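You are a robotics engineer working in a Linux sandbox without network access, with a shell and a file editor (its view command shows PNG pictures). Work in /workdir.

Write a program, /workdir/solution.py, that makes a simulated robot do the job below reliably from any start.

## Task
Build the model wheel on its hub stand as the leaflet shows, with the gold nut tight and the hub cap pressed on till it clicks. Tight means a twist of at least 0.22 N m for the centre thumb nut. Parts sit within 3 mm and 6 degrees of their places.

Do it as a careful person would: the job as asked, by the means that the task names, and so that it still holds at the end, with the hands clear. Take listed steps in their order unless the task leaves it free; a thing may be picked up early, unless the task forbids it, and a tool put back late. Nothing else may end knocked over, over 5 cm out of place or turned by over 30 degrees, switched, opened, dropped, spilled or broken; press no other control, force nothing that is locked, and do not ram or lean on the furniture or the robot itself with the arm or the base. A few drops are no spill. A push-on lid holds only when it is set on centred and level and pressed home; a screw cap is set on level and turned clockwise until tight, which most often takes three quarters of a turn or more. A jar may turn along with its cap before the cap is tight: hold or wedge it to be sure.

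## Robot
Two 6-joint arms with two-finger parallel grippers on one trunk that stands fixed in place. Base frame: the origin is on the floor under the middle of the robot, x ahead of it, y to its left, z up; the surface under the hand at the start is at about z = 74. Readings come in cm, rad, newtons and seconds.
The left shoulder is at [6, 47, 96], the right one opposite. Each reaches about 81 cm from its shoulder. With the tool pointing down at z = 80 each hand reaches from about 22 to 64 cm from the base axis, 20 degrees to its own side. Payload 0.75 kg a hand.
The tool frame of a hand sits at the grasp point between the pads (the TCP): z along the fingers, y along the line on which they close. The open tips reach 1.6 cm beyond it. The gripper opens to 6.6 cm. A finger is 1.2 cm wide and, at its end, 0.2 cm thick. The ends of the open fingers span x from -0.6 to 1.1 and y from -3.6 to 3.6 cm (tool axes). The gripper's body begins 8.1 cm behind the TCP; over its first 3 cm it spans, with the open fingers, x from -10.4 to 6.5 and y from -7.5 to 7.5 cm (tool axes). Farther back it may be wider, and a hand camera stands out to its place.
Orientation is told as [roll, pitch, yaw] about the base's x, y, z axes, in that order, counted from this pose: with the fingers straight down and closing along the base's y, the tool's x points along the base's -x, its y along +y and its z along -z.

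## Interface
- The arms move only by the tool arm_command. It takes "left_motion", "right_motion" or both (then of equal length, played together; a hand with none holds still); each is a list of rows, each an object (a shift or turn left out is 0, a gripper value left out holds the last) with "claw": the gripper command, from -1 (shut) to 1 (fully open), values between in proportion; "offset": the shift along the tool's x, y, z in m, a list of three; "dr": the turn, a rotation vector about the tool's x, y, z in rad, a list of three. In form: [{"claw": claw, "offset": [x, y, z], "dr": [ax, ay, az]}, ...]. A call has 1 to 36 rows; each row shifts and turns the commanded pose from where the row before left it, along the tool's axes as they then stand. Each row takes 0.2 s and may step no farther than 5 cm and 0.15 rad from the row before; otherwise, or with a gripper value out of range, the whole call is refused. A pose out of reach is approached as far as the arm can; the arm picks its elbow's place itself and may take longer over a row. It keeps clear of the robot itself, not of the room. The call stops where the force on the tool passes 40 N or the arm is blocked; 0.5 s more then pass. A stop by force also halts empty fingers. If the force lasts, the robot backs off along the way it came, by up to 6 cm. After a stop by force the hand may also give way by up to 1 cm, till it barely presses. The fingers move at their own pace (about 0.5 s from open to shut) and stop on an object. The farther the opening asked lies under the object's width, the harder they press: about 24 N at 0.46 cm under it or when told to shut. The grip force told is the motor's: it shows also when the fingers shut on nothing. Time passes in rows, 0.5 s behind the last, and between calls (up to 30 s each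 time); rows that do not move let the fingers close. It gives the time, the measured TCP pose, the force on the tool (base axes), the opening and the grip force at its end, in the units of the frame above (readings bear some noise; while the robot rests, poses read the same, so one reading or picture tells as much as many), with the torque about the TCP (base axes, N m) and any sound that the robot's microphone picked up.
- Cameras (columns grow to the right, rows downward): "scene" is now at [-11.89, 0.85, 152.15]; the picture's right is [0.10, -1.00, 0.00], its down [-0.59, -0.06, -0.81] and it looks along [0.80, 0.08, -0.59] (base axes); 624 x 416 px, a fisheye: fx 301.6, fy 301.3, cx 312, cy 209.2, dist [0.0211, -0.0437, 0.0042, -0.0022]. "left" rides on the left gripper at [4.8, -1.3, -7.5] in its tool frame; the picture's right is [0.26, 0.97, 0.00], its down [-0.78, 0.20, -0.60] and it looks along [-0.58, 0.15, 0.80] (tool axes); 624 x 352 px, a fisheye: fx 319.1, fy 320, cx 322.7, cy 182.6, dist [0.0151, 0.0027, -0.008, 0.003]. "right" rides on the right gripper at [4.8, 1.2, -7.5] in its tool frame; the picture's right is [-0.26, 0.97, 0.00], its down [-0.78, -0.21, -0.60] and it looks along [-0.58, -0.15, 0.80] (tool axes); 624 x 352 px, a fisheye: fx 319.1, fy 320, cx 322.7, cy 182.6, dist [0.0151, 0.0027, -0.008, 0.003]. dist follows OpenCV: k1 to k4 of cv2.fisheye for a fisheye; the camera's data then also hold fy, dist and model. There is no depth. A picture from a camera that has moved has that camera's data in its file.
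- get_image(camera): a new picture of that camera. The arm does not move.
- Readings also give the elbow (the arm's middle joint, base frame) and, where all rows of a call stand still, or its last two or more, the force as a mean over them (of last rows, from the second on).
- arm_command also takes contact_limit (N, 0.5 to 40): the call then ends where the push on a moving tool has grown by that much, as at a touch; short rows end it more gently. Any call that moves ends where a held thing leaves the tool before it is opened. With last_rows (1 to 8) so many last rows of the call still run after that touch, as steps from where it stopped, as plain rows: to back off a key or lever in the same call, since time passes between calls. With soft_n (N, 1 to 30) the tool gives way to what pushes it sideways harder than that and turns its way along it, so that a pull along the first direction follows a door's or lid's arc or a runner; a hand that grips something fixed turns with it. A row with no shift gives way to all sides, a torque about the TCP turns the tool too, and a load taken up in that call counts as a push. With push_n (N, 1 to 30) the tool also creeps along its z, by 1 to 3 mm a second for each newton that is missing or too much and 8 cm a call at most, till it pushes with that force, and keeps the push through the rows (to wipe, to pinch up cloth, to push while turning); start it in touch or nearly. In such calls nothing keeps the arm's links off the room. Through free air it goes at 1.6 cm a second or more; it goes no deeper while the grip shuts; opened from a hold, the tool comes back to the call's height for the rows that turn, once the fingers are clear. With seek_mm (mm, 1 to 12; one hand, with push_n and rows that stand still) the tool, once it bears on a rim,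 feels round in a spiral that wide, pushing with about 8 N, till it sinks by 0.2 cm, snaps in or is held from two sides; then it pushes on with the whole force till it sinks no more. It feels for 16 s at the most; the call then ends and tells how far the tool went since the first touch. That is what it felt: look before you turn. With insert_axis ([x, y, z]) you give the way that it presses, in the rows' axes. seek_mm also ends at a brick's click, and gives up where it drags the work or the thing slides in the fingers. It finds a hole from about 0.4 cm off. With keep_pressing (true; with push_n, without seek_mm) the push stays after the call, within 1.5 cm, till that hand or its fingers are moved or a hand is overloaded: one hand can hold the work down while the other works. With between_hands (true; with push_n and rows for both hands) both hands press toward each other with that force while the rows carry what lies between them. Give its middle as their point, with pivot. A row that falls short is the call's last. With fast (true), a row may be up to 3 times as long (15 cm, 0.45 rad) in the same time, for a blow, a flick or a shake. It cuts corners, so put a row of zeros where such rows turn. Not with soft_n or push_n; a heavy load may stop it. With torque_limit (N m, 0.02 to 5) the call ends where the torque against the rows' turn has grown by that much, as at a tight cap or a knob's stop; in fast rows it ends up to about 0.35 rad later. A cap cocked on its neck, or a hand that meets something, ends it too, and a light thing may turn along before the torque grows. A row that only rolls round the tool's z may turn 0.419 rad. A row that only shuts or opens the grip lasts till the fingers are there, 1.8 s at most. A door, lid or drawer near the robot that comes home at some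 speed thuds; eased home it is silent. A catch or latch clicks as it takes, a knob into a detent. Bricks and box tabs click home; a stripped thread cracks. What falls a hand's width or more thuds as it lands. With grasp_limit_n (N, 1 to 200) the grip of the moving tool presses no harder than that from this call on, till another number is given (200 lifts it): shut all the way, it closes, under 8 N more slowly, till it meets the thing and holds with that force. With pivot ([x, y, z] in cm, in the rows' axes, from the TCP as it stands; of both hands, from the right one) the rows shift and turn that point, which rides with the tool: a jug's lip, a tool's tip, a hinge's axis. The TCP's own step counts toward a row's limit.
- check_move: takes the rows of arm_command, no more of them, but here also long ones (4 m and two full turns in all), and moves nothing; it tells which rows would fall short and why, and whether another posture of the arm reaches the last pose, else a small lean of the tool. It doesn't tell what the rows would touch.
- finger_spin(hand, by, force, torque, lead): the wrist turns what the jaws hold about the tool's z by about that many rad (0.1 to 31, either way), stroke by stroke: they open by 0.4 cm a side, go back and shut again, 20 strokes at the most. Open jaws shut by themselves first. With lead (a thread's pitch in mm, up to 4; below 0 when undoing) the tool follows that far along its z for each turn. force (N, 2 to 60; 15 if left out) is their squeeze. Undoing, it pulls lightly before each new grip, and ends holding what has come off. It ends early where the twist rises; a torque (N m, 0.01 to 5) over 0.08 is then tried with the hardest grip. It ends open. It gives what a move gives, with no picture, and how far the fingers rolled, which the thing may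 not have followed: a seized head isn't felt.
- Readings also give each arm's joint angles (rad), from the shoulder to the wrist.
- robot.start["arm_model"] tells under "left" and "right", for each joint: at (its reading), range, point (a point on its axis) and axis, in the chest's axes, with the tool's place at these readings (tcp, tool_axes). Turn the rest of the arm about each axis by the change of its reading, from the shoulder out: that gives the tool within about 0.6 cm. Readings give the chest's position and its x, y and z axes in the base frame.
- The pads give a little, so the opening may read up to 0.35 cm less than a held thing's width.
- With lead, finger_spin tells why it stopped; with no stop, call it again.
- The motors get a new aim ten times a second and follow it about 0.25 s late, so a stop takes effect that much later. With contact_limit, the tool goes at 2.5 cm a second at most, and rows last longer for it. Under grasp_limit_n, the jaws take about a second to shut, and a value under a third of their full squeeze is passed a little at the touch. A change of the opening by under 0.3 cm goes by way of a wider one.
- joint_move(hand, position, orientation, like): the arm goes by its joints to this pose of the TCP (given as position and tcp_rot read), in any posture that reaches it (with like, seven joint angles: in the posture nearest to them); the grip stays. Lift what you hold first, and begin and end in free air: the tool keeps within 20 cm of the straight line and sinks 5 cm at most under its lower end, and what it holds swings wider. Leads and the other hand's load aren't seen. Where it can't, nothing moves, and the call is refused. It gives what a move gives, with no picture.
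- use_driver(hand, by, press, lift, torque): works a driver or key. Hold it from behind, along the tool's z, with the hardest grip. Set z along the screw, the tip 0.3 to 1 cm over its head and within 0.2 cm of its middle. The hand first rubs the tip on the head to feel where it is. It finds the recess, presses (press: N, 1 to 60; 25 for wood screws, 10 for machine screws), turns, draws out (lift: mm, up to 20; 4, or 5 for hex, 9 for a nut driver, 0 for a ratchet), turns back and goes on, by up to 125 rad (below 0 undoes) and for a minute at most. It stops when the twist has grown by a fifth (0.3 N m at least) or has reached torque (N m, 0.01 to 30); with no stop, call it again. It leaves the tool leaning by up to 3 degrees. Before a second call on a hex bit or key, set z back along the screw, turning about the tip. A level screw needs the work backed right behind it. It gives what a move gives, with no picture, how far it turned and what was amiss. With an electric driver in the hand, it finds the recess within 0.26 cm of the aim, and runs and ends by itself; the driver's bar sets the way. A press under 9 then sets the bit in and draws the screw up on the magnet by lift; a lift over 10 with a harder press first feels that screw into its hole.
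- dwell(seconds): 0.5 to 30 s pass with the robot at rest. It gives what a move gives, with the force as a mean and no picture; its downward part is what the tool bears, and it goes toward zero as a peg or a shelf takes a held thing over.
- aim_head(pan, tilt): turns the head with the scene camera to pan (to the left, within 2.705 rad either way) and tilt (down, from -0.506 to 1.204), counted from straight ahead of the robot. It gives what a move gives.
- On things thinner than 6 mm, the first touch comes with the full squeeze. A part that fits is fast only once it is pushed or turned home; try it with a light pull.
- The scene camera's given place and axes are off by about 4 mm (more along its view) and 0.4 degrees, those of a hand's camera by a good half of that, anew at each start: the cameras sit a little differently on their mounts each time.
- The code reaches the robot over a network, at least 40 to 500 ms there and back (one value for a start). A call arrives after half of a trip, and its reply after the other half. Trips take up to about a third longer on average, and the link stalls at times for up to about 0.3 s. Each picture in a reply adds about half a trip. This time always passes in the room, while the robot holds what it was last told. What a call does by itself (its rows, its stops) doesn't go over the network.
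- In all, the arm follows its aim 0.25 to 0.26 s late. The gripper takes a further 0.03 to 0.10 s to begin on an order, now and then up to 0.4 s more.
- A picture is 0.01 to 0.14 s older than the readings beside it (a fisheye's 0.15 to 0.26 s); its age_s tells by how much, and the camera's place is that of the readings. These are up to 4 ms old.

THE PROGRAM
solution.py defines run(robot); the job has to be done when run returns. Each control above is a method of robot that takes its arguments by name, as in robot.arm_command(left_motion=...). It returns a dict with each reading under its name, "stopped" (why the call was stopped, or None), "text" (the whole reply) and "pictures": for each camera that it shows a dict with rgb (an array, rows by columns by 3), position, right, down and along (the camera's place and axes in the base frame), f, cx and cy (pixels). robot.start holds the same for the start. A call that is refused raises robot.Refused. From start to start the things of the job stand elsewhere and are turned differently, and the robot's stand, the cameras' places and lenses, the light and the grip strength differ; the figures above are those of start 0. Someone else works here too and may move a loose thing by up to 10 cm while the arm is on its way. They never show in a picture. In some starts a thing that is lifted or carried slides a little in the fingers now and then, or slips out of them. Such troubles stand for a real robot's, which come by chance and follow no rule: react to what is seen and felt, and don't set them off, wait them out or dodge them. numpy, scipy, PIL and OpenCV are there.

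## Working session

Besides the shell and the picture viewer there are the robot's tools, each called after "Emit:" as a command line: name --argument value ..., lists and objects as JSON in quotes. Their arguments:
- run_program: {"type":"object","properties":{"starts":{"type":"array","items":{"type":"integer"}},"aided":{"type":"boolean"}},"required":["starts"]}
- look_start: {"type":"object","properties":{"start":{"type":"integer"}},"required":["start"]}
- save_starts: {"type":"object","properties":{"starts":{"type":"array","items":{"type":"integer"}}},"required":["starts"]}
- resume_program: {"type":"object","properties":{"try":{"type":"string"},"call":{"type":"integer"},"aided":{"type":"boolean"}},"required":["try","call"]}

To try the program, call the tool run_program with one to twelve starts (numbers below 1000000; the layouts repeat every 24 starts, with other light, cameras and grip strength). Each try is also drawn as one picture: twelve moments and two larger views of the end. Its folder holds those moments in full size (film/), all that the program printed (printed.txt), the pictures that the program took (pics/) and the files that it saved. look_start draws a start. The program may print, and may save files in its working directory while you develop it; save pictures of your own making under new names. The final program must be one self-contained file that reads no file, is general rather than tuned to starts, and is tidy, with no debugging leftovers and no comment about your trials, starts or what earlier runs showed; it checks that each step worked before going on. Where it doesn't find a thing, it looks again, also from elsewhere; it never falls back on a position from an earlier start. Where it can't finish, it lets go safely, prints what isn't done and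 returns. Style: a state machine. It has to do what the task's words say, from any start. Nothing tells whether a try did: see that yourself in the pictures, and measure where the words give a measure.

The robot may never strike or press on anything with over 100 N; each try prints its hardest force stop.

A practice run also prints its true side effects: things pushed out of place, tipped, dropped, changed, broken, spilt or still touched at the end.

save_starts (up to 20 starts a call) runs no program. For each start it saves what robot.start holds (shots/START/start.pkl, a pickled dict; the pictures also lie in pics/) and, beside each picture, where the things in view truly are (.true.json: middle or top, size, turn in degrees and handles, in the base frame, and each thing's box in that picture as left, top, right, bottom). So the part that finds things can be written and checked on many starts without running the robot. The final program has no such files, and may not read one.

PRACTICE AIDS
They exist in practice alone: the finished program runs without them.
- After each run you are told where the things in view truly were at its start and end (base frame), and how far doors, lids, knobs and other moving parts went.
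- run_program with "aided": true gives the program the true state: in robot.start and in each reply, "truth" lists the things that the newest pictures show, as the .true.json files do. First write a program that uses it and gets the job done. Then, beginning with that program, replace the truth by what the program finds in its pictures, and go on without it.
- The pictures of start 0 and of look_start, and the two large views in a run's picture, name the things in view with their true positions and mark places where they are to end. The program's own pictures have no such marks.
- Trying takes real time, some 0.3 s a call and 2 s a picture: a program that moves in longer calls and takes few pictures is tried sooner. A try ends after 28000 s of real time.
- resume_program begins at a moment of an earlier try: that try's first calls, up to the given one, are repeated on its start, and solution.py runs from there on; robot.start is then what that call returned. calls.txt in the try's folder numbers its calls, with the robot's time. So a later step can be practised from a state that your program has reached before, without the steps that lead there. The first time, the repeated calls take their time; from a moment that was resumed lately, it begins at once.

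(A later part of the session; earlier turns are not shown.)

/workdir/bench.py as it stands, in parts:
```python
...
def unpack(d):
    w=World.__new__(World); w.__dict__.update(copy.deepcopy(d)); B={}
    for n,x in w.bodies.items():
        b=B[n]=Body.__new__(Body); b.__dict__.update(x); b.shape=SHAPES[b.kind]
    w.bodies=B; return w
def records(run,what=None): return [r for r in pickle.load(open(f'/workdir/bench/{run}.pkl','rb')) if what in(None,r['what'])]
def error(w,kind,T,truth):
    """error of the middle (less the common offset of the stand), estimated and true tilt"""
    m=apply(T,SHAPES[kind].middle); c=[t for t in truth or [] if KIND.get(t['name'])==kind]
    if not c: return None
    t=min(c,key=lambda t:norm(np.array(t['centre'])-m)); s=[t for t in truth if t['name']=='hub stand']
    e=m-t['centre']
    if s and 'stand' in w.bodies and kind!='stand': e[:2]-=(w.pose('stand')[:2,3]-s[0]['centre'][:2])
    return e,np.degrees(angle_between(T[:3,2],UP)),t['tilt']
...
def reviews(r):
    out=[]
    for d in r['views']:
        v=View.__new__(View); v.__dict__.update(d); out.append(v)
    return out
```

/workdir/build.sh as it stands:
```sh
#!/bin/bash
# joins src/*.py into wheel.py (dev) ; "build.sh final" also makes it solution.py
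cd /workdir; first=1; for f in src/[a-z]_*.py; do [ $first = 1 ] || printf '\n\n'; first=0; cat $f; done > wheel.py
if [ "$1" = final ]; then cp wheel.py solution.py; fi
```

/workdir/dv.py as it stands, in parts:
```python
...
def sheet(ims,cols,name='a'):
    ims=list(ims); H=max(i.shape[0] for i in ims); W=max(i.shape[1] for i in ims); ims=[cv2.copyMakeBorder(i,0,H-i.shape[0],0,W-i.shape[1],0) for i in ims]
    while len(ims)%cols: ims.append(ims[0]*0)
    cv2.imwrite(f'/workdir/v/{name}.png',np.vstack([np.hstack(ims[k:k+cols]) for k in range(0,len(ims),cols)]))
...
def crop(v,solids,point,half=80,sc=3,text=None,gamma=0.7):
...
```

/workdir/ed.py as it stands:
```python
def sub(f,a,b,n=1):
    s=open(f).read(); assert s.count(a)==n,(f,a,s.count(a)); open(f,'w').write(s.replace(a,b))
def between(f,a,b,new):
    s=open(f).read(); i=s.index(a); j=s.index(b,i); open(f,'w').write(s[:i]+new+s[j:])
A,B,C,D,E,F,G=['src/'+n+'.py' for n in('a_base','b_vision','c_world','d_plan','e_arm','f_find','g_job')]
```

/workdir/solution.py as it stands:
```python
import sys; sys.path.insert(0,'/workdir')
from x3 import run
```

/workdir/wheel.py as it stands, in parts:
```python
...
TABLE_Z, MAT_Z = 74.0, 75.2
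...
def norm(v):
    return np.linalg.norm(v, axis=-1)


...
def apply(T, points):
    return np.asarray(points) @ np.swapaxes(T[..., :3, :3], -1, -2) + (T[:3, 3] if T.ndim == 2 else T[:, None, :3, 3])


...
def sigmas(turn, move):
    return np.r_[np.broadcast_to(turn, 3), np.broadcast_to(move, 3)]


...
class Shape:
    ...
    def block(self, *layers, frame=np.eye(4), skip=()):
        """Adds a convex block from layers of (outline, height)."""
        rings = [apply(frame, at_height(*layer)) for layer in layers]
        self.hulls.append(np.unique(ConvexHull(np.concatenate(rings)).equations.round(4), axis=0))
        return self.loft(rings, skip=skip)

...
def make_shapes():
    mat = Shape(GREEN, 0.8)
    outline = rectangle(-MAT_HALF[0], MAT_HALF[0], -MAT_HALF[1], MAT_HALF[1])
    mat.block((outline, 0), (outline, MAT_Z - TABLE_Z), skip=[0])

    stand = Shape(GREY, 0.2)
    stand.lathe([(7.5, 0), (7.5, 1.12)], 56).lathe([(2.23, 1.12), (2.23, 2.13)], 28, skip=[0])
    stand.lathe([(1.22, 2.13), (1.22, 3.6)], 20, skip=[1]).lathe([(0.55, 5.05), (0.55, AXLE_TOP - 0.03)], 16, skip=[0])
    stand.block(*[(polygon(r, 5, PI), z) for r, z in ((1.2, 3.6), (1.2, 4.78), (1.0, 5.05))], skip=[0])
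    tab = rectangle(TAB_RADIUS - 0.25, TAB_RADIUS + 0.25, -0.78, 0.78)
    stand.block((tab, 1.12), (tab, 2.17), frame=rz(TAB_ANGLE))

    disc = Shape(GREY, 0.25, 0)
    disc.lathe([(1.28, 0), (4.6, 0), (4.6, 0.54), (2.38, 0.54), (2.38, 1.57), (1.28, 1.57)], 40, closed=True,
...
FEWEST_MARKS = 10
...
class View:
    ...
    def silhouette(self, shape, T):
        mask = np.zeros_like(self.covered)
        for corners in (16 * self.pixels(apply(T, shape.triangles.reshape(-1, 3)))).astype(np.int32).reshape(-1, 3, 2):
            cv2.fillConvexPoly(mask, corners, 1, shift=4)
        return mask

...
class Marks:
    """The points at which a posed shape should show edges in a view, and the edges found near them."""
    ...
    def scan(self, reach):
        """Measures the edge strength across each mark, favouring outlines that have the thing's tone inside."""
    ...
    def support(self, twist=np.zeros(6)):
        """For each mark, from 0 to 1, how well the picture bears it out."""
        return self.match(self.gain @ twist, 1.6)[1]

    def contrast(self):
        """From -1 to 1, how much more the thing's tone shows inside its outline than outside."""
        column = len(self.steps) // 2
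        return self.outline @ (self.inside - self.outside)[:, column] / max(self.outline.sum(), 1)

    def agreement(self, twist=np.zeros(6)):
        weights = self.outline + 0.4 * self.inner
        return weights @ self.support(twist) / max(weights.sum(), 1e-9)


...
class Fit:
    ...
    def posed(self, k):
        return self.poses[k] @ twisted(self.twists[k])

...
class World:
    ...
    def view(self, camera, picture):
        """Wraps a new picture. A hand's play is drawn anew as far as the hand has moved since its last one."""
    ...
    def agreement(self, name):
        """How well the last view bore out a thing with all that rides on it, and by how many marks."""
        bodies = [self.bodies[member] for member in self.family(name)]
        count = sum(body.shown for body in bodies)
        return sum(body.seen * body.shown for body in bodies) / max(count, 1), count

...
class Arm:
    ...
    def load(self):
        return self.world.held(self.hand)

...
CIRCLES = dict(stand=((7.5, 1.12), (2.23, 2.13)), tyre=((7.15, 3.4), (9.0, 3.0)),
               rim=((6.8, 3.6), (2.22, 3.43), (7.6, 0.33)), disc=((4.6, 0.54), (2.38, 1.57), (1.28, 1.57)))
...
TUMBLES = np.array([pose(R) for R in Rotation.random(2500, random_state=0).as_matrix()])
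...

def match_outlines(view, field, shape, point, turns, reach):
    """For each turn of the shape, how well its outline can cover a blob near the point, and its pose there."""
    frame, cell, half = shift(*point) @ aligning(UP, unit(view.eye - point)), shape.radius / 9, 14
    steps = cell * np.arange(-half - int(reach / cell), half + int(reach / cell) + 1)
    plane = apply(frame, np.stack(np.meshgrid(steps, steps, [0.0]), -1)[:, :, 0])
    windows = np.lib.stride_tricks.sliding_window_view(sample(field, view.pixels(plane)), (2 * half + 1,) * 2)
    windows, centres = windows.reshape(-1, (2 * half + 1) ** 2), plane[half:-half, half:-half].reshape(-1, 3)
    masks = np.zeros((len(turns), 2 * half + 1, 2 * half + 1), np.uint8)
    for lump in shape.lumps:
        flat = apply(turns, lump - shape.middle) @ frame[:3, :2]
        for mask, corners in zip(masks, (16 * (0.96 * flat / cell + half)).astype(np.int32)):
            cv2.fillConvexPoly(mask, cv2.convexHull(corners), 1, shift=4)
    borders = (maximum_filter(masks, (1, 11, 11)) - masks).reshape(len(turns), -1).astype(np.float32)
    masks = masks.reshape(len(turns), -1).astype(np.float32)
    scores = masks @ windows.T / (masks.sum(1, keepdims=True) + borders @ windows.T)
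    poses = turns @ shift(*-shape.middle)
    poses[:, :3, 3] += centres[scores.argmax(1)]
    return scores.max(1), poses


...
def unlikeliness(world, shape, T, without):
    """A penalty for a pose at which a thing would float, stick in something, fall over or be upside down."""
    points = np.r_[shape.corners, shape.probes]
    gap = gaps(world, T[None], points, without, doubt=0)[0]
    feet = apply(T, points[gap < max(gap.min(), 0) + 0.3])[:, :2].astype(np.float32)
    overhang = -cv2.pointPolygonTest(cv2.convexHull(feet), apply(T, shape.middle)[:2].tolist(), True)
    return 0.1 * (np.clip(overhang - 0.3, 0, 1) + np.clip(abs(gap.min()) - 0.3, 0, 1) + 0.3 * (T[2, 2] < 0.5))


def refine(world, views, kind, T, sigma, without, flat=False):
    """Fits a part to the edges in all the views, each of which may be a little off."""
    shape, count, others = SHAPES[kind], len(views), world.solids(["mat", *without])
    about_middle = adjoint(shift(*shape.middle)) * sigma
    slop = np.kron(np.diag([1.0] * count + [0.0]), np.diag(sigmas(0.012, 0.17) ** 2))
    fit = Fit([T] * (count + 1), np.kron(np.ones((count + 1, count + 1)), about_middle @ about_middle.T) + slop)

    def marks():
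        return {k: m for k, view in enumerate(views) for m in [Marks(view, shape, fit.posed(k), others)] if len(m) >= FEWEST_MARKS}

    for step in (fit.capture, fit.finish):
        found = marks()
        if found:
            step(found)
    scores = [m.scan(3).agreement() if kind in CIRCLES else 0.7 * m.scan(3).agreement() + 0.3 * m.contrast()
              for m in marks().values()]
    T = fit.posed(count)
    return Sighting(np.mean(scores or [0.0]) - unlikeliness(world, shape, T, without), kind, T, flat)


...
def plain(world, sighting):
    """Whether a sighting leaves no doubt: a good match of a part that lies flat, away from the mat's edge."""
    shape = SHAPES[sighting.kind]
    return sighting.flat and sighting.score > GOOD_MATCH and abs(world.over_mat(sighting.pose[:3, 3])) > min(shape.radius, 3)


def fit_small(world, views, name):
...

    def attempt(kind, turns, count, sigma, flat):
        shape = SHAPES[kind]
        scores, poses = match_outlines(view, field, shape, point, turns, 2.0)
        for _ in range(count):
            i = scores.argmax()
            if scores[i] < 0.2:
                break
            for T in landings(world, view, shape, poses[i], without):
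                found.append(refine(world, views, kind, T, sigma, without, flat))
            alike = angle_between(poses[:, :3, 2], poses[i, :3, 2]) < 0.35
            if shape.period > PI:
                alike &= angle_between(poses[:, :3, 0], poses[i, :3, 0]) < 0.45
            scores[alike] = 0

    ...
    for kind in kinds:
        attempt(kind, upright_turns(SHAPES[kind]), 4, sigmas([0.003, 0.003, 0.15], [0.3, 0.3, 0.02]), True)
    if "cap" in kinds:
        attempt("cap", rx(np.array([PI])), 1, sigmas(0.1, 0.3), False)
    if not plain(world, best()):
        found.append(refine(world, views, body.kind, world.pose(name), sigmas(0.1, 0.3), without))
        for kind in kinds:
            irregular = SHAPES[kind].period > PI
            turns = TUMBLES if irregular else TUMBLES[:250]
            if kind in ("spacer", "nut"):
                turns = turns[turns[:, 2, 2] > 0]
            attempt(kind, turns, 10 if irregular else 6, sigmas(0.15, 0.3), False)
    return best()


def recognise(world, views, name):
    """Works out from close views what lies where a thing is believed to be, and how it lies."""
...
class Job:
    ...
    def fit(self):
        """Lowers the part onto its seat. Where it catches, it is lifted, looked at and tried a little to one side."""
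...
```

```bash
cd /workdir; cat > z5.py <<'E'
from bench import *
import glob
n=0
for f in sorted(glob.glob('bench/01*.pkl')):
    R=records(f[6:-4],'rec')
    for r in R:
        for d in r['views']: d['image']=d['image'].astype(np.float16)
    pickle.dump(R,open('bench/rec_'+f[6:],'wb')); n+=len(R)
print(n)
E
python z5.py; cat > z6.py <<'E'
# recognition benchmark: prints wrong ones
from bench import *
import glob,wheel
def recs(pat):
    for f in sorted(glob.glob(f'bench/rec_{pat}.pkl')):
        for r in pickle.load(open(f,'rb')):
            for d in r['views']: d['image']=d['image'].astype(np.float32)
            yield r
if __name__=='__main__':
    only=sys.argv[2].split(',') if len(sys.argv)>2 else None; n=bad=0
    for r in recs(sys.argv[1]):
        w=unpack(r['world']); k=w.bodies[r['name']].kind
        if only and k not in only: continue
        t0=time.process_time(); s=recognise(w,reviews(r),r['name']); e=error(w,s.kind,s.pose,r['truth']); n+=1
        ok=e is not None and abs(e[1]-e[2])<9 and abs(e[0][2])<0.45 and norm(e[0][:2])<1.2
        final=len(r['views'])>1 or plain(w,s)
        if not ok and final: bad+=1
        if not ok and final or len(sys.argv)>3: print(r['run'],r['i'],r['name'],len(r['views']),s.kind,'%.2f'%s.score,s.flat,e,flush=True)
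    print(n,'bad',bad)
E
(time python z6.py '012_start3*' > o1.txt) 2>&1 | grep real & (time python z6.py '012_start4[3-7]' > o2.txt) 2>&1 | grep real; wait; cat o1.txt o2.txt
```

```text
475
real	0m47.516s
real	1m1.113s
012_start36 146 rim 2 rim 0.09 True (array([5.78, 2.11, 0.  ]), np.float64(0.0), 0)
012_start37 518 insert 9 2 insert 0.73 False (array([ 0.36, -0.  , -0.62]), np.float64(160.81705167061236), 30)
012_start37 550 insert 11 2 insert 0.50 True (array([-0.3 ,  0.16,  0.4 ]), np.float64(0.056615542375050565), 17)
91 bad 3
012_start44 467 insert 9 2 insert 0.00 False (array([-0.4 , -0.25,  2.19]), np.float64(0.0), 0)
012_start47 387 insert 8 2 insert 0.86 False (array([-0.13, -0.1 , -0.51]), np.float64(171.19075309247043), 0)
012_start47 396 insert 8 2 insert 0.70 False (array([-0.15, -0.03, -0.92]), np.float64(177.30145068163975), 0)
012_start47 453 insert 12 2 insert 0.87 False (array([-0.14, -0.19, -0.75]), np.float64(178.2680410340457), 0)
012_start47 459 insert 12 2 insert 0.87 False (array([-0.14, -0.03, -1.1 ]), np.float64(177.0572158506029), 0)
012_start47 476 insert 12 2 insert 0.00 False (array([-5.07,  2.08, -0.09]), np.float64(0.0007098638844328921), 160)
012_start47 524 insert 8 2 insert 0.90 False (array([-0.15, -0.  , -1.01]), np.float64(174.50373587703578), 0)
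012_start47 540 insert 8 2 cap 0.44 False (array([-18.54, -21.73,   0.44]), np.float64(102.16421758394904), 0)
012_start47 542 insert 8 2 cap 0.42 False (array([-18.65, -21.87,   0.3 ]), np.float64(98.1799747915172), 0)
138 bad 9
```

```bash
cd /workdir; cat > z7.py <<'E'
from z6 import *
want={('012_start37',518),('012_start37',550),('012_start47',387),('012_start47',453),('012_start47',524),('012_start47',483),('012_start47',540)}
ref=wheel.refine; log=[]
def refine(world,views,kind,T,sigma,without,flat=False):
    s=ref(world,views,kind,T,sigma,without,flat); log.append(s); return s
wheel.refine=refine; ims=[]
for r in recs('012_start[34]7'):
    if (r['run'],r['i']) not in want: continue
    w=unpack(r['world']); log.clear(); views=reviews(r); b=recognise(w,views,r['name']); print(r['run'],r['i'])
    top=sorted(log,key=lambda s:-s.score)[:3]+sorted([s for s in log if s.flat],key=lambda s:-s.score)[:1]
    for s in top:
        e=error(w,s.kind,s.pose,r['truth']); x=''
        for v in views:
            m=Marks(v,SHAPES[s.kind],s.pose,[]).scan(3); su=m.support()
            x+=' | out %.2f/%d in %.2f/%d con %.2f'%(m.outline@su/m.outline.sum(),m.outline.sum(),m.inner@su/max(m.inner.sum(),1e-9),m.inner.sum(),m.contrast())
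        print('   ',s.kind,'%.2f'%s.score,'flat' if s.flat else '','unl %.2f'%unlikeliness(w,SHAPES[s.kind],s.pose,[r['name']]),e and (e[0],round(e[1]),e[2]),x)
    for v in views: ims.append(crop(v,[(SHAPES[b.kind],b.pose)],apply(b.pose,SHAPES[b.kind].middle),65,2,str(r['i'])))
sheet(ims,6)
E
python z7.py
```

```text
012_start37 518
    insert 0.73  unl 0.03 (array([ 0.36, -0.  , -0.62]), 161, 30)  | out 0.27/78 in 0.15/9 con 0.60 | out 0.35/86 in 0.27/3 con 0.72
    insert 0.69  unl 0.01 (array([ 0.1 ,  0.03, -0.23]), 14, 30)  | out 0.69/91 in 0.50/7 con 0.70 | out 0.46/93 in 0.39/6 con 0.58
    insert 0.58  unl 0.03 (array([ 0.53, -0.2 , -0.47]), 128, 30)  | out 0.40/88 in 0.04/37 con 0.47 | out 0.57/75 in 0.29/36 con 0.76
    insert 0.58 flat unl 0.08 (array([0.14, 0.11, 0.27]), 0, 30)  | out 0.66/98 in 0.19/1 con 0.72 | out 0.60/99 in 0.20/19 con 0.58
012_start37 550
    insert 0.53  unl 0.10 (array([-0.42,  0.01,  0.5 ]), 10, 17)  | out 0.41/95 in 0.33/5 con 0.40 | out 0.42/93 in 0.29/15 con 0.62
    insert 0.50 flat unl 0.09 (array([-0.3 ,  0.16,  0.4 ]), 0, 17)  | out 0.25/82 in 0.21/5 con 0.44 | out 0.32/112 in 0.18/30 con 0.59
    insert 0.46 flat unl 0.09 (array([-0.33,  0.18,  0.4 ]), 0, 17)  | out 0.27/82 in 0.24/5 con 0.43 | out 0.32/110 in 0.16/29 con 0.54
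    insert 0.50 flat unl 0.09 (array([-0.3 ,  0.16,  0.4 ]), 0, 17)  | out 0.25/82 in 0.21/5 con 0.44 | out 0.32/112 in 0.18/30 con 0.59
012_start47 387
    insert 0.86  unl 0.06 (array([-0.13, -0.1 , -0.51]), 171, 0)  | out 0.34/84 in 0.00/0 con 0.61 | out 0.30/84 in 0.83/3 con 0.65
    insert 0.79  unl 0.00 (array([-0.18,  0.01,  0.19]), 4, 0)  | out 0.92/107 in 0.20/2 con 0.78 | out 0.74/99 in 0.62/19 con 0.63
    insert 0.77 flat unl 0.00 (array([-0.14,  0.  ,  0.02]), 0, 0)  | out 0.86/95 in 0.90/2 con 0.76 | out 0.49/100 in 0.73/22 con 0.57
    insert 0.77 flat unl 0.00 (array([-0.14,  0.  ,  0.02]), 0, 0)  | out 0.86/95 in 0.90/2 con 0.76 | out 0.49/100 in 0.73/22 con 0.57
012_start47 453
    insert 0.87  unl 0.04 (array([-0.14, -0.19, -0.75]), 178, 0)  | out 0.38/82 in 0.00/0 con 0.50 | out 0.77/80 in 0.94/6 con 0.92
    insert 0.78  unl 0.00 (array([-0.03, -0.09,  0.12]), 0, 0)  | out 0.83/71 in 0.63/1 con 0.70 | out 0.69/102 in 0.98/16 con 0.67
    insert 0.77 flat unl 0.00 (array([-0.02, -0.08,  0.01]), 0, 0)  | out 0.80/74 in 0.68/1 con 0.71 | out 0.61/100 in 0.96/16 con 0.68
    insert 0.77 flat unl 0.00 (array([-0.02, -0.08,  0.01]), 0, 0)  | out 0.80/74 in 0.68/1 con 0.71 | out 0.61/100 in 0.96/16 con 0.68
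012_start47 483
    insert 0.57  unl 0.03 (array([-0.36,  0.14,  0.31]), 155, 160)  | out 0.55/77 in 0.65/13 con 0.80 | out 0.47/71 in 0.22/28 con 0.54
    insert 0.41  unl 0.10 (array([ 0.2 , -0.05,  1.25]), 19, 160)  | out 0.44/103 in 0.33/31 con 0.56 | out 0.45/89 in 0.27/29 con 0.54
    insert 0.23  unl 0.10 (array([ 0.05, -0.38,  1.22]), 35, 160)  | out 0.37/88 in 0.10/25 con 0.49 | out 0.18/85 in 0.11/41 con 0.20
    cap 0.19 flat unl 0.00 (array([ -9.79, -26.49,  -0.01]), 0, 0)  | out 0.05/44 in 0.16/8 con 0.04 | out 0.29/40 in 0.53/10 con 0.33
012_start47 524
    insert 0.90  unl 0.05 (array([-0.15, -0.  , -1.01]), 175, 0)  | out 0.96/90 in 0.00/0 con 0.99 | out 0.85/75 in 0.71/7 con 0.86
    insert 0.81  unl 0.06 (array([-0.27, -0.1 , -0.6 ]), 176, 0)  | out 0.53/87 in 0.00/0 con 0.68 | out 0.59/83 in 0.78/7 con 0.84
    insert 0.79  unl 0.05 (array([-0.11, -0.14, -0.38]), 164, 0)  | out 0.37/88 in 0.17/1 con 0.54 | out 0.52/84 in 0.64/0 con 0.70
    insert 0.78 flat unl 0.00 (array([-0.21, -0.02,  0.02]), 0, 0)  | out 0.79/86 in 0.94/4 con 0.63 | out 0.44/101 in 0.85/23 con 0.54
012_start47 540
    cap 0.44  unl 0.03 (array([-18.54, -21.73,   0.44]), 102, 0)  | out 0.25/36 in 0.12/14 con 0.41 | out 0.40/37 in 0.12/15 con 0.46
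    cap 0.37  unl 0.00 (array([-18.57, -22.25,   0.44]), 42, 0)  | out 0.16/42 in 0.31/15 con 0.34 | out 0.48/40 in 0.42/15 con 0.56
    cap 0.35  unl 0.03 (array([-18.94, -22.13,   0.55]), 71, 0)  | out 0.31/37 in 0.19/8 con 0.43 | out 0.32/48 in 0.30/10 con 0.35
    cap 0.21 flat unl 0.00 (array([-17.87, -22.28,  -0.01]), 0, 0)  | out 0.16/43 in 0.18/11 con 0.14 | out 0.27/40 in 0.04/11 con 0.32
```

View /workdir/v/a.png

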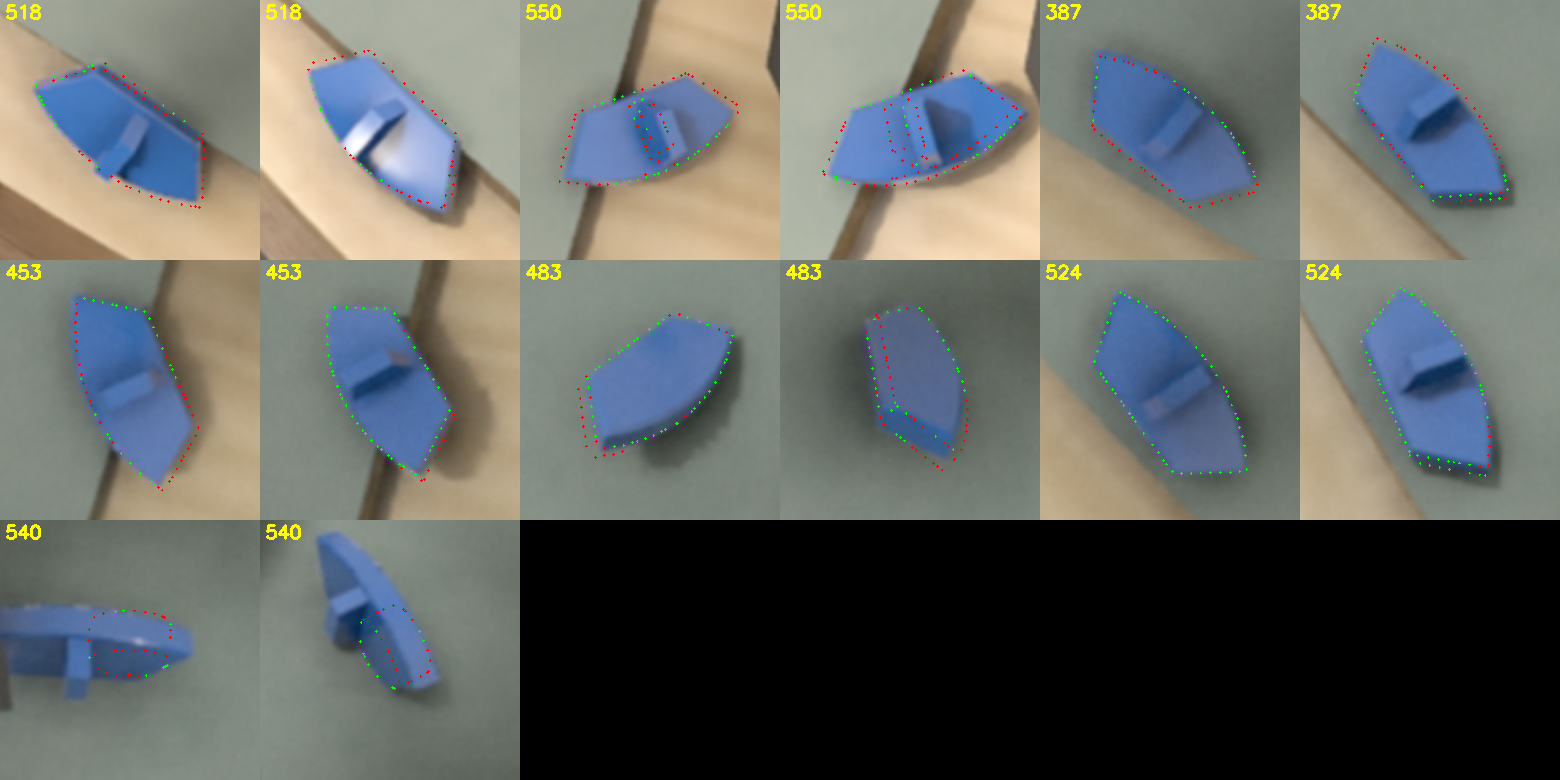

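```bash
cd /workdir; cp -r src src_012; cat > z8.py <<'E'
# recognition benchmark with margins
from z6 import *
ref=wheel.refine; log=[]
def refine(*a):
    s=ref(*a); log.append(s); return s
wheel.refine=refine; M=[]; t0=time.process_time()
for k,r in enumerate(recs('01*')):
    if k%2!=int(sys.argv[1]): continue
    w=unpack(r['world']); kind=w.bodies[r['name']].kind
    if kind in CIRCLES: continue
    log.clear(); b=recognise(w,reviews(r),r['name'])
    if len(r['views'])==1 and not(plain(w,b) and b.kind!='cap'): continue
    def ok(s):
        e=error(w,s.kind,s.pose,r['truth']); return e is not None and abs(e[1]-e[2])<12 and abs(e[0][2])<0.55 and norm(e[0][:2])<1.3
    sc=lambda s:s.score+0.04*s.flat
    good=max([sc(s) for s in log if ok(s)],default=0); bad=max([sc(s) for s in log if not ok(s)],default=0); e=error(w,b.kind,b.pose,r['truth'])
    M.append((good,bad,len(r['views']),abs(e[1]-e[2]) if ok(b) else np.nan))
    if good-bad<0.03: print(r['run'],r['i'],r['name'],len(r['views']),b.kind,'good %.2f bad %.2f'%(good,bad),e and (e[0],round(e[1]),e[2]),flush=True)
M=np.array(M); print(len(M),'two views',(M[:,2]==2).sum(),'wrong',(M[:,0]<M[:,1]).sum(),'good pct',np.percentile(M[:,0],[5,25,50]),'margin',np.percentile(M[:,0]-M[:,1],[10,25,50]),'tilt err %.2f'%np.nanmean(M[:,3]),'cpu %.0f'%(time.process_time()-t0))
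E
cat > z8.sh <<'E'
python z8.py 0 > o1.txt & python z8.py 1 > o2.txt; wait; cat o1.txt o2.txt
E
time bash z8.sh
```

```text
010_start0 321 nut 2 nut good 0.00 bad 0.15 (array([-1.74,  0.59,  1.38]), 80, 0)
010_start0 332 nut 2 nut good 0.00 bad 0.28 (array([-0.1 ,  1.16,  1.43]), 0, 0)
010_start0 339 nut 2 nut good 0.00 bad 0.01 (array([ 0.39, -9.3 , -6.06]), 0, 0)
010_start0 349 nut 2 nut good 0.00 bad 0.00 (array([  4.89, -10.05,  -6.06]), 0, 0)
010_start0 359 nut 2 nut good 0.00 bad 0.00 (array([  4.9 , -10.16,  -6.06]), 0, 0)
010_start0 377 nut 2 nut good 0.00 bad 0.09 (array([-1.13,  0.41,  1.74]), 80, 0)
010_start0 389 nut 2 nut good 0.00 bad 0.00 (array([ 4.52, 10.7 , -6.07]), 0, 0)
010_start0 398 nut 2 nut good 0.00 bad 0.02 (array([-0.9 ,  4.07, -3.24]), 0, 0)
010_start11 453 insert++ 2 insert good 0.79 bad 0.78 (array([ 0.2 , -0.18,  0.08]), 17, 16)
010_start11 463 insert++ 2 insert good 0.73 bad 0.94 (array([ 0.51, -0.14, -0.9 ]), 166, 16)
010_start11 481 insert++ 2 cap good 0.00 bad 0.24 None
010_start9 453 insert+++ 2 insert good 0.84 bad 0.83 (array([-0.34, -0.16,  0.01]), 0, 0)
010_start9 521 cap 2 cap good 0.54 bad 0.55 (array([-0.02,  0.01,  0.47]), 2, 180)
012_start37 518 insert 9 2 insert good 0.51 bad 0.73 (array([ 0.36, -0.  , -0.62]), 161, 30)
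012_start45 486 insert 8 2 insert good 0.82 bad 0.82 (array([ 0.24, -0.02,  0.03]), 0, 0)
012_start47 387 insert 8 2 insert good 0.81 bad 0.86 (array([-0.13, -0.1 , -0.51]), 171, 0)
012_start47 396 insert 8 2 insert good 0.66 bad 0.70 (array([-0.15, -0.03, -0.92]), 177, 0)
012_start47 453 insert 12 2 insert good 0.81 bad 0.87 (array([-0.14, -0.19, -0.75]), 178, 0)
012_start47 459 insert 12 2 insert good 0.82 bad 0.87 (array([-0.14, -0.03, -1.1 ]), 177, 0)
012_start47 476 insert 12 2 insert good 0.00 bad 0.00 (array([-5.07,  2.08, -0.09]), 0, 160)
012_start47 542 insert 8 2 cap good 0.00 bad 0.42 (array([-18.65, -21.87,   0.3 ]), 98, 0)
126 two views 73 wrong 18 good pct [0.   0.69 0.79] margin [-0.01  0.18  0.38] tilt err 0.38 cpu 74
010_start6 683 nut 2 nut good 0.00 bad 0.19 (array([-0.8 ,  1.24,  1.12]), 55, 0)
010_start6 697 nut 2 nut good 0.00 bad 0.01 (array([ 5.41,  9.58, -6.06]), 0, 0)
010_start6 704 nut 2 nut good 0.00 bad 0.03 (array([-0.66,  4.47, -2.35]), 32, 0)
010_start6 733 nut 2 nut good 0.00 bad 0.02 (array([ 5.64, -7.86, -6.07]), 0, 0)
010_start8 35 caliper 1 caliper good 0.00 bad 0.90 (array([-1.51, -4.07, -0.05]), 0, 0)
010_start8 44 caliper 2 caliper good 0.00 bad 0.21 (array([-0.66, -1.78,  0.63]), 111, 0)
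012_start37 550 insert 11 2 insert good 0.53 bad 0.54 (array([-0.3 ,  0.16,  0.4 ]), 0, 17)
012_start41 80 insert 11 2 insert good 0.78 bad 0.76 (array([-0.09, -0.03,  0.01]), 34, 35)
012_start44 467 insert 9 2 insert good 0.00 bad -0.01 (array([-0.4 , -0.25,  2.19]), 0, 0)
012_start47 524 insert 8 2 insert good 0.82 bad 0.90 (array([-0.15, -0.  , -1.01]), 175, 0)
012_start47 540 insert 8 2 cap good 0.00 bad 0.44 (array([-18.54, -21.73,   0.44]), 102, 0)
111 two views 61 wrong 9 good pct [0.   0.73 0.8 ] margin [0.11 0.26 0.41] tilt err 0.23 cpu 69
real	1m15.793s
user	2m23.260s
sys	0m1.256s
```

```bash
cd /workdir; diff -rq src src_012; cat > e1.py <<'E'
from ed import *
sub(A,"""    mat.block((outline, 0), (outline, MAT_Z - TABLE_Z), skip=[0])
""","""    mat.block((outline, 0), (outline, MAT_Z - TABLE_Z), skip=[0])
    mat.hulls = [planes[planes[:, 2] > -0.5] for planes in mat.hulls]
""")
between(B,"    def contrast(self):","    def agreement(self",'''    def contrast(self, T):
        """From -1 to 1, how much more the thing's tone shows inside its outline than outside."""
        column, row = np.clip(self.pixels + 4 * self.normal, 0, self.view.size - 1).round().astype(int).T
        weights, middle = self.outline * (1 - self.view.silhouette(self.shape, T)[row, column]), len(self.steps) // 2
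        return weights @ (self.inside - self.outside)[:, middle] / max(weights.sum(), 1)

''')
sub(F,"""    scores = [m.scan(3).agreement() if kind in CIRCLES else 0.7 * m.scan(3).agreement() + 0.3 * m.contrast()
              for m in marks().values()]
""","""    scores = [m.scan(3).agreement() if kind in CIRCLES else 0.7 * m.scan(3).agreement() + 0.3 * m.contrast(fit.posed(k))
              for k, m in marks().items()]
""")
sub(F,"""    return 0.1 * (np.clip(overhang - 0.3, 0, 1) + np.clip(abs(gap.min()) - 0.3, 0, 1) + 0.3 * (T[2, 2] < 0.5))""",
"""    misfit = max(gap.min() - 0.3, -2 * (gap.min() + 0.25))
    return 0.1 * (np.clip(overhang - 0.3, 0, 1) + np.clip(misfit, 0, 1.5) + 0.5 * (T[2, 2] < 0.5))""")
sub(F,"""            turns = TUMBLES if irregular else TUMBLES[:250]
            if kind in ("spacer", "nut"):
                turns = turns[turns[:, 2, 2] > 0]
            attempt(kind, turns, 10 if irregular else 6, sigmas(0.15, 0.3), False)
""","""            turns = TUMBLES if irregular else TUMBLES[:250]
            leaning, toppled = turns[:, 2, 2] > 0.65, turns[:, 2, 2] > (0 if kind in ("spacer", "nut") else -1)
            attempt(kind, turns[leaning], 6 if irregular else 3, sigmas(0.15, 0.3), False)
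            attempt(kind, turns[toppled & ~leaning], 8 if irregular else 4, sigmas(0.15, 0.3), False, 4.0)
""")
sub(F,"def attempt(kind, turns, count, sigma, flat):","def attempt(kind, turns, count, sigma, flat, reach=2.0):")
sub(F,"match_outlines(view, field, shape, point, turns, 2.0)","match_outlines(view, field, shape, point, turns, reach)")
E
python e1.py; ./build.sh; sed -i 's/m.contrast()/m.contrast(s.pose)/' z7.py; time bash z8.sh | grep -v " nut 2 nut good 0.00"
```

```text
010_start11 463 insert++ 2 insert good 0.81 bad 0.92 (array([ 0.51, -0.14, -0.9 ]), 166, 16)
010_start9 521 cap 2 cap good 0.55 bad 0.57 (array([-0.02,  0.01,  0.47]), 2, 180)
012_start37 518 insert 9 2 insert good 0.66 bad 0.75 (array([ 0.1 ,  0.03, -0.23]), 14, 30)
012_start47 476 insert 12 2 cap good 0.00 bad 0.23 (array([-10.5 , -25.33,   0.66]), 55, 0)
128 two views 73 wrong 12 good pct [0.   0.71 0.83] margin [0.05 0.19 0.42] tilt err 0.40 cpu 95
010_start8 35 caliper 1 caliper good 0.00 bad 0.96 (array([-1.51, -4.07, -0.05]), 0, 0)
010_start8 44 caliper 2 caliper good 0.00 bad 0.39 (array([ 0.03, -0.3 ,  0.11]), 99, 0)
012_start37 550 insert 11 2 insert good 0.60 bad 0.83 (array([-0.17,  0.2 , -0.91]), 160, 17)
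012_start44 467 insert 9 2 insert good 0.00 bad -0.01 (array([-0.4 , -0.25,  2.19]), 0, 0)
111 two views 61 wrong 7 good pct [0.   0.76 0.85] margin [0.17 0.28 0.45] tilt err 0.21 cpu 86
real	1m43.355s
user	3m0.239s
sys	0m2.072s
```

```bash
cd /workdir; cat > e2.py <<'E'
from ed import *
between(B,"    def contrast(self, T):","    def agreement(self",'''    def likelihood(self, T):
        """How well a small part is borne out: by its edges, by its tone within its outline, and by its inner relief."""
        column, row = np.clip(self.pixels + 4 * self.normal, 0, self.view.size - 1).round().astype(int).T
        within = self.view.silhouette(self.shape, T)[row, column]
        outline = self.outline * (1 - within)
        contrast = outline @ (self.inside - self.outside)[:, len(self.steps) // 2]
        relief = within @ (self.support() - 0.4)
        return 0.7 * self.agreement() + (0.3 * contrast + 0.6 * relief) / max(outline.sum(), FEWEST_MARKS)

''')
sub(F,"""    scores = [m.scan(3).agreement() if kind in CIRCLES else 0.7 * m.scan(3).agreement() + 0.3 * m.contrast(fit.posed(k))
              for k, m in marks().items()]
""","""    scores = [m.scan(3).agreement() if kind in CIRCLES else m.scan(3).likelihood(fit.posed(k)) for k, m in marks().items()]
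""")
E
python e2.py; ./build.sh; time bash z8.sh | grep -v " nut 2 nut good 0.00"
sed -i "s/^want=.*/want={('010_start11',463),('012_start37',550),('012_start37',518),('010_start9',521),('010_start8',35),('010_start8',44),('012_start44',467)}/; s/recs('012_start\[34\]7')/recs('01*')/; s/m.contrast(s.pose)/m.likelihood(s.pose)/" z7.py; python z7.py | cut -c1-110
```

```text
010_start11 463 insert++ 2 insert good 0.81 bad 0.92 (array([ 0.51, -0.14, -0.9 ]), 166, 16)
010_start8 42 caliper 1 caliper good 0.00 bad 0.70 (array([-0.68, -1.13, -0.05]), 0, 0)
012_start37 518 insert 9 2 insert good 0.72 bad 0.80 (array([ 0.1 ,  0.03, -0.23]), 14, 30)
012_start47 476 insert 12 2 cap good 0.00 bad 0.16 (array([-10.5 , -25.33,   0.66]), 55, 0)
130 two views 73 wrong 6 good pct [0.   0.8  0.95] margin [0.13 0.26 0.55] tilt err 0.44 cpu 91
010_start8 35 caliper 1 caliper good 0.00 bad 1.12 (array([-1.51, -4.07, -0.05]), 0, 0)
010_start8 44 caliper 2 caliper good 0.00 bad 0.39 (array([ 0.03, -0.3 ,  0.11]), 99, 0)
012_start37 550 insert 11 2 insert good 0.57 bad 0.81 (array([-0.17,  0.2 , -0.91]), 160, 17)
112 two views 61 wrong 4 good pct [0.   0.83 0.95] margin [0.27 0.4  0.61] tilt err 0.24 cpu 83
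010_start11 463
    insert 0.92  unl 0.05 (array([ 0.51, -0.14, -0.9 ]), 166, 16)  | out 0.79/84 in 0.59/2 con 0.84 | out 0.96
    insert 0.91  unl 0.06 (array([ 0.54, -0.14, -0.98]), 166, 16)  | out 0.91/82 in 0.83/2 con 0.93 | out 0.94
    insert 0.86  unl 0.05 (array([ 0.5 , -0.14, -0.92]), 161, 16)  | out 0.87/78 in 0.03/5 con 0.86 | out 0.89
    insert 0.52 flat unl 0.10 (array([ 0.4 , -0.11,  0.41]), 0, 16)  | out 0.28/87 in 0.09/4 con 0.27 | out 0.
010_start8 35
    caliper 1.08 flat unl 0.00 (array([-1.51, -4.07, -0.05]), 0, 0)  | out 0.89/73 in 0.77/14 con 1.05
    caliper 0.81 flat unl 0.00 (array([-1.51, -4.07, -0.05]), 0, 0)  | out 0.71/69 in 0.54/14 con 0.83
    caliper 0.49 flat unl 0.00 (array([-1.46, -3.91, -0.05]), 0, 0)  | out 0.46/79 in 0.39/23 con 0.50
    caliper 1.08 flat unl 0.00 (array([-1.51, -4.07, -0.05]), 0, 0)  | out 0.89/73 in 0.77/14 con 1.05
010_start8 44
    caliper 0.39  unl 0.07 (array([ 0.03, -0.3 ,  0.11]), 99, 0)  | out 0.39/64 in 0.75/15 con 0.51 | out 0.42
    caliper 0.31  unl 0.05 (array([-0.27, -0.79,  0.84]), 111, 0)  | out 0.36/60 in 0.18/13 con 0.35 | out 0.2
    caliper 0.18  unl 0.10 (array([-0.03, -0.67,  0.44]), 83, 0)  | out 0.11/60 in 0.12/11 con 0.02 | out 0.43
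    caliper 0.11 flat unl 0.00 (array([-0.4 , -1.55, -0.06]), 0, 0)  | out 0.07/68 in 0.22/36 con 0.01 | out 0
010_start9 521
    cap 0.66  unl 0.05 (array([-0.03,  0.08,  0.02]), 177, 180)  | out 0.49/60 in 0.31/20 con 0.45 | out 0.61/
    cap 0.61  unl 0.02 (array([-0.02,  0.01,  0.47]), 2, 180)  | out 0.47/46 in 0.28/10 con 0.42 | out 0.52/43
    cap 0.45  unl 0.00 (array([-0.11,  0.26,  0.64]), 37, 180)  | out 0.43/43 in 0.06/12 con 0.35 | out 0.54/4
    cap 0.40 flat unl 0.00 (array([-0.01,  0.23, -0.01]), 0, 180)  | out 0.08/48 in 0.20/9 con 0.09 | out 0.47
012_start37 518
    insert 0.80  unl 0.03 (array([ 0.1 ,  0.03, -0.23]), 14, 30)  | out 0.69/91 in 0.50/7 con 0.82 | out 0.46/
    insert 0.72  unl 0.00 (array([-0.13, -0.1 ,  0.49]), 29, 30)  | out 0.38/100 in 0.77/31 con 0.57 | out 0.5
    insert 0.69  unl 0.06 (array([ 0.36, -0.  , -0.62]), 161, 30)  | out 0.27/78 in 0.15/9 con 0.36 | out 0.35
    insert 0.62 flat unl 0.08 (array([0.14, 0.11, 0.27]), 0, 30)  | out 0.66/98 in 0.19/1 con 0.75 | out 0.60/
012_start37 550
    insert 0.81  unl 0.07 (array([-0.17,  0.2 , -0.91]), 160, 17)  | out 0.72/73 in 0.25/7 con 0.74 | out 0.75
    insert 0.57  unl 0.10 (array([-0.42,  0.01,  0.5 ]), 10, 17)  | out 0.41/95 in 0.33/5 con 0.38 | out 0.42/
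    insert 0.56 flat unl 0.09 (array([-0.3 ,  0.16,  0.4 ]), 0, 17)  | out 0.25/82 in 0.21/5 con 0.29 | out 0.
    insert 0.56 flat unl 0.09 (array([-0.3 ,  0.16,  0.4 ]), 0, 17)  | out 0.25/82 in 0.21/5 con 0.29 | out 0.
012_start44 467
    insert -0.18  unl 0.07 (array([-0.38, -0.25,  1.18]), 36, 0)  | out 0.14/88 in 0.09/35 con -0.02 | out 0.0
real	1m40.760s
user	2m53.552s
sys	0m1.856s
```

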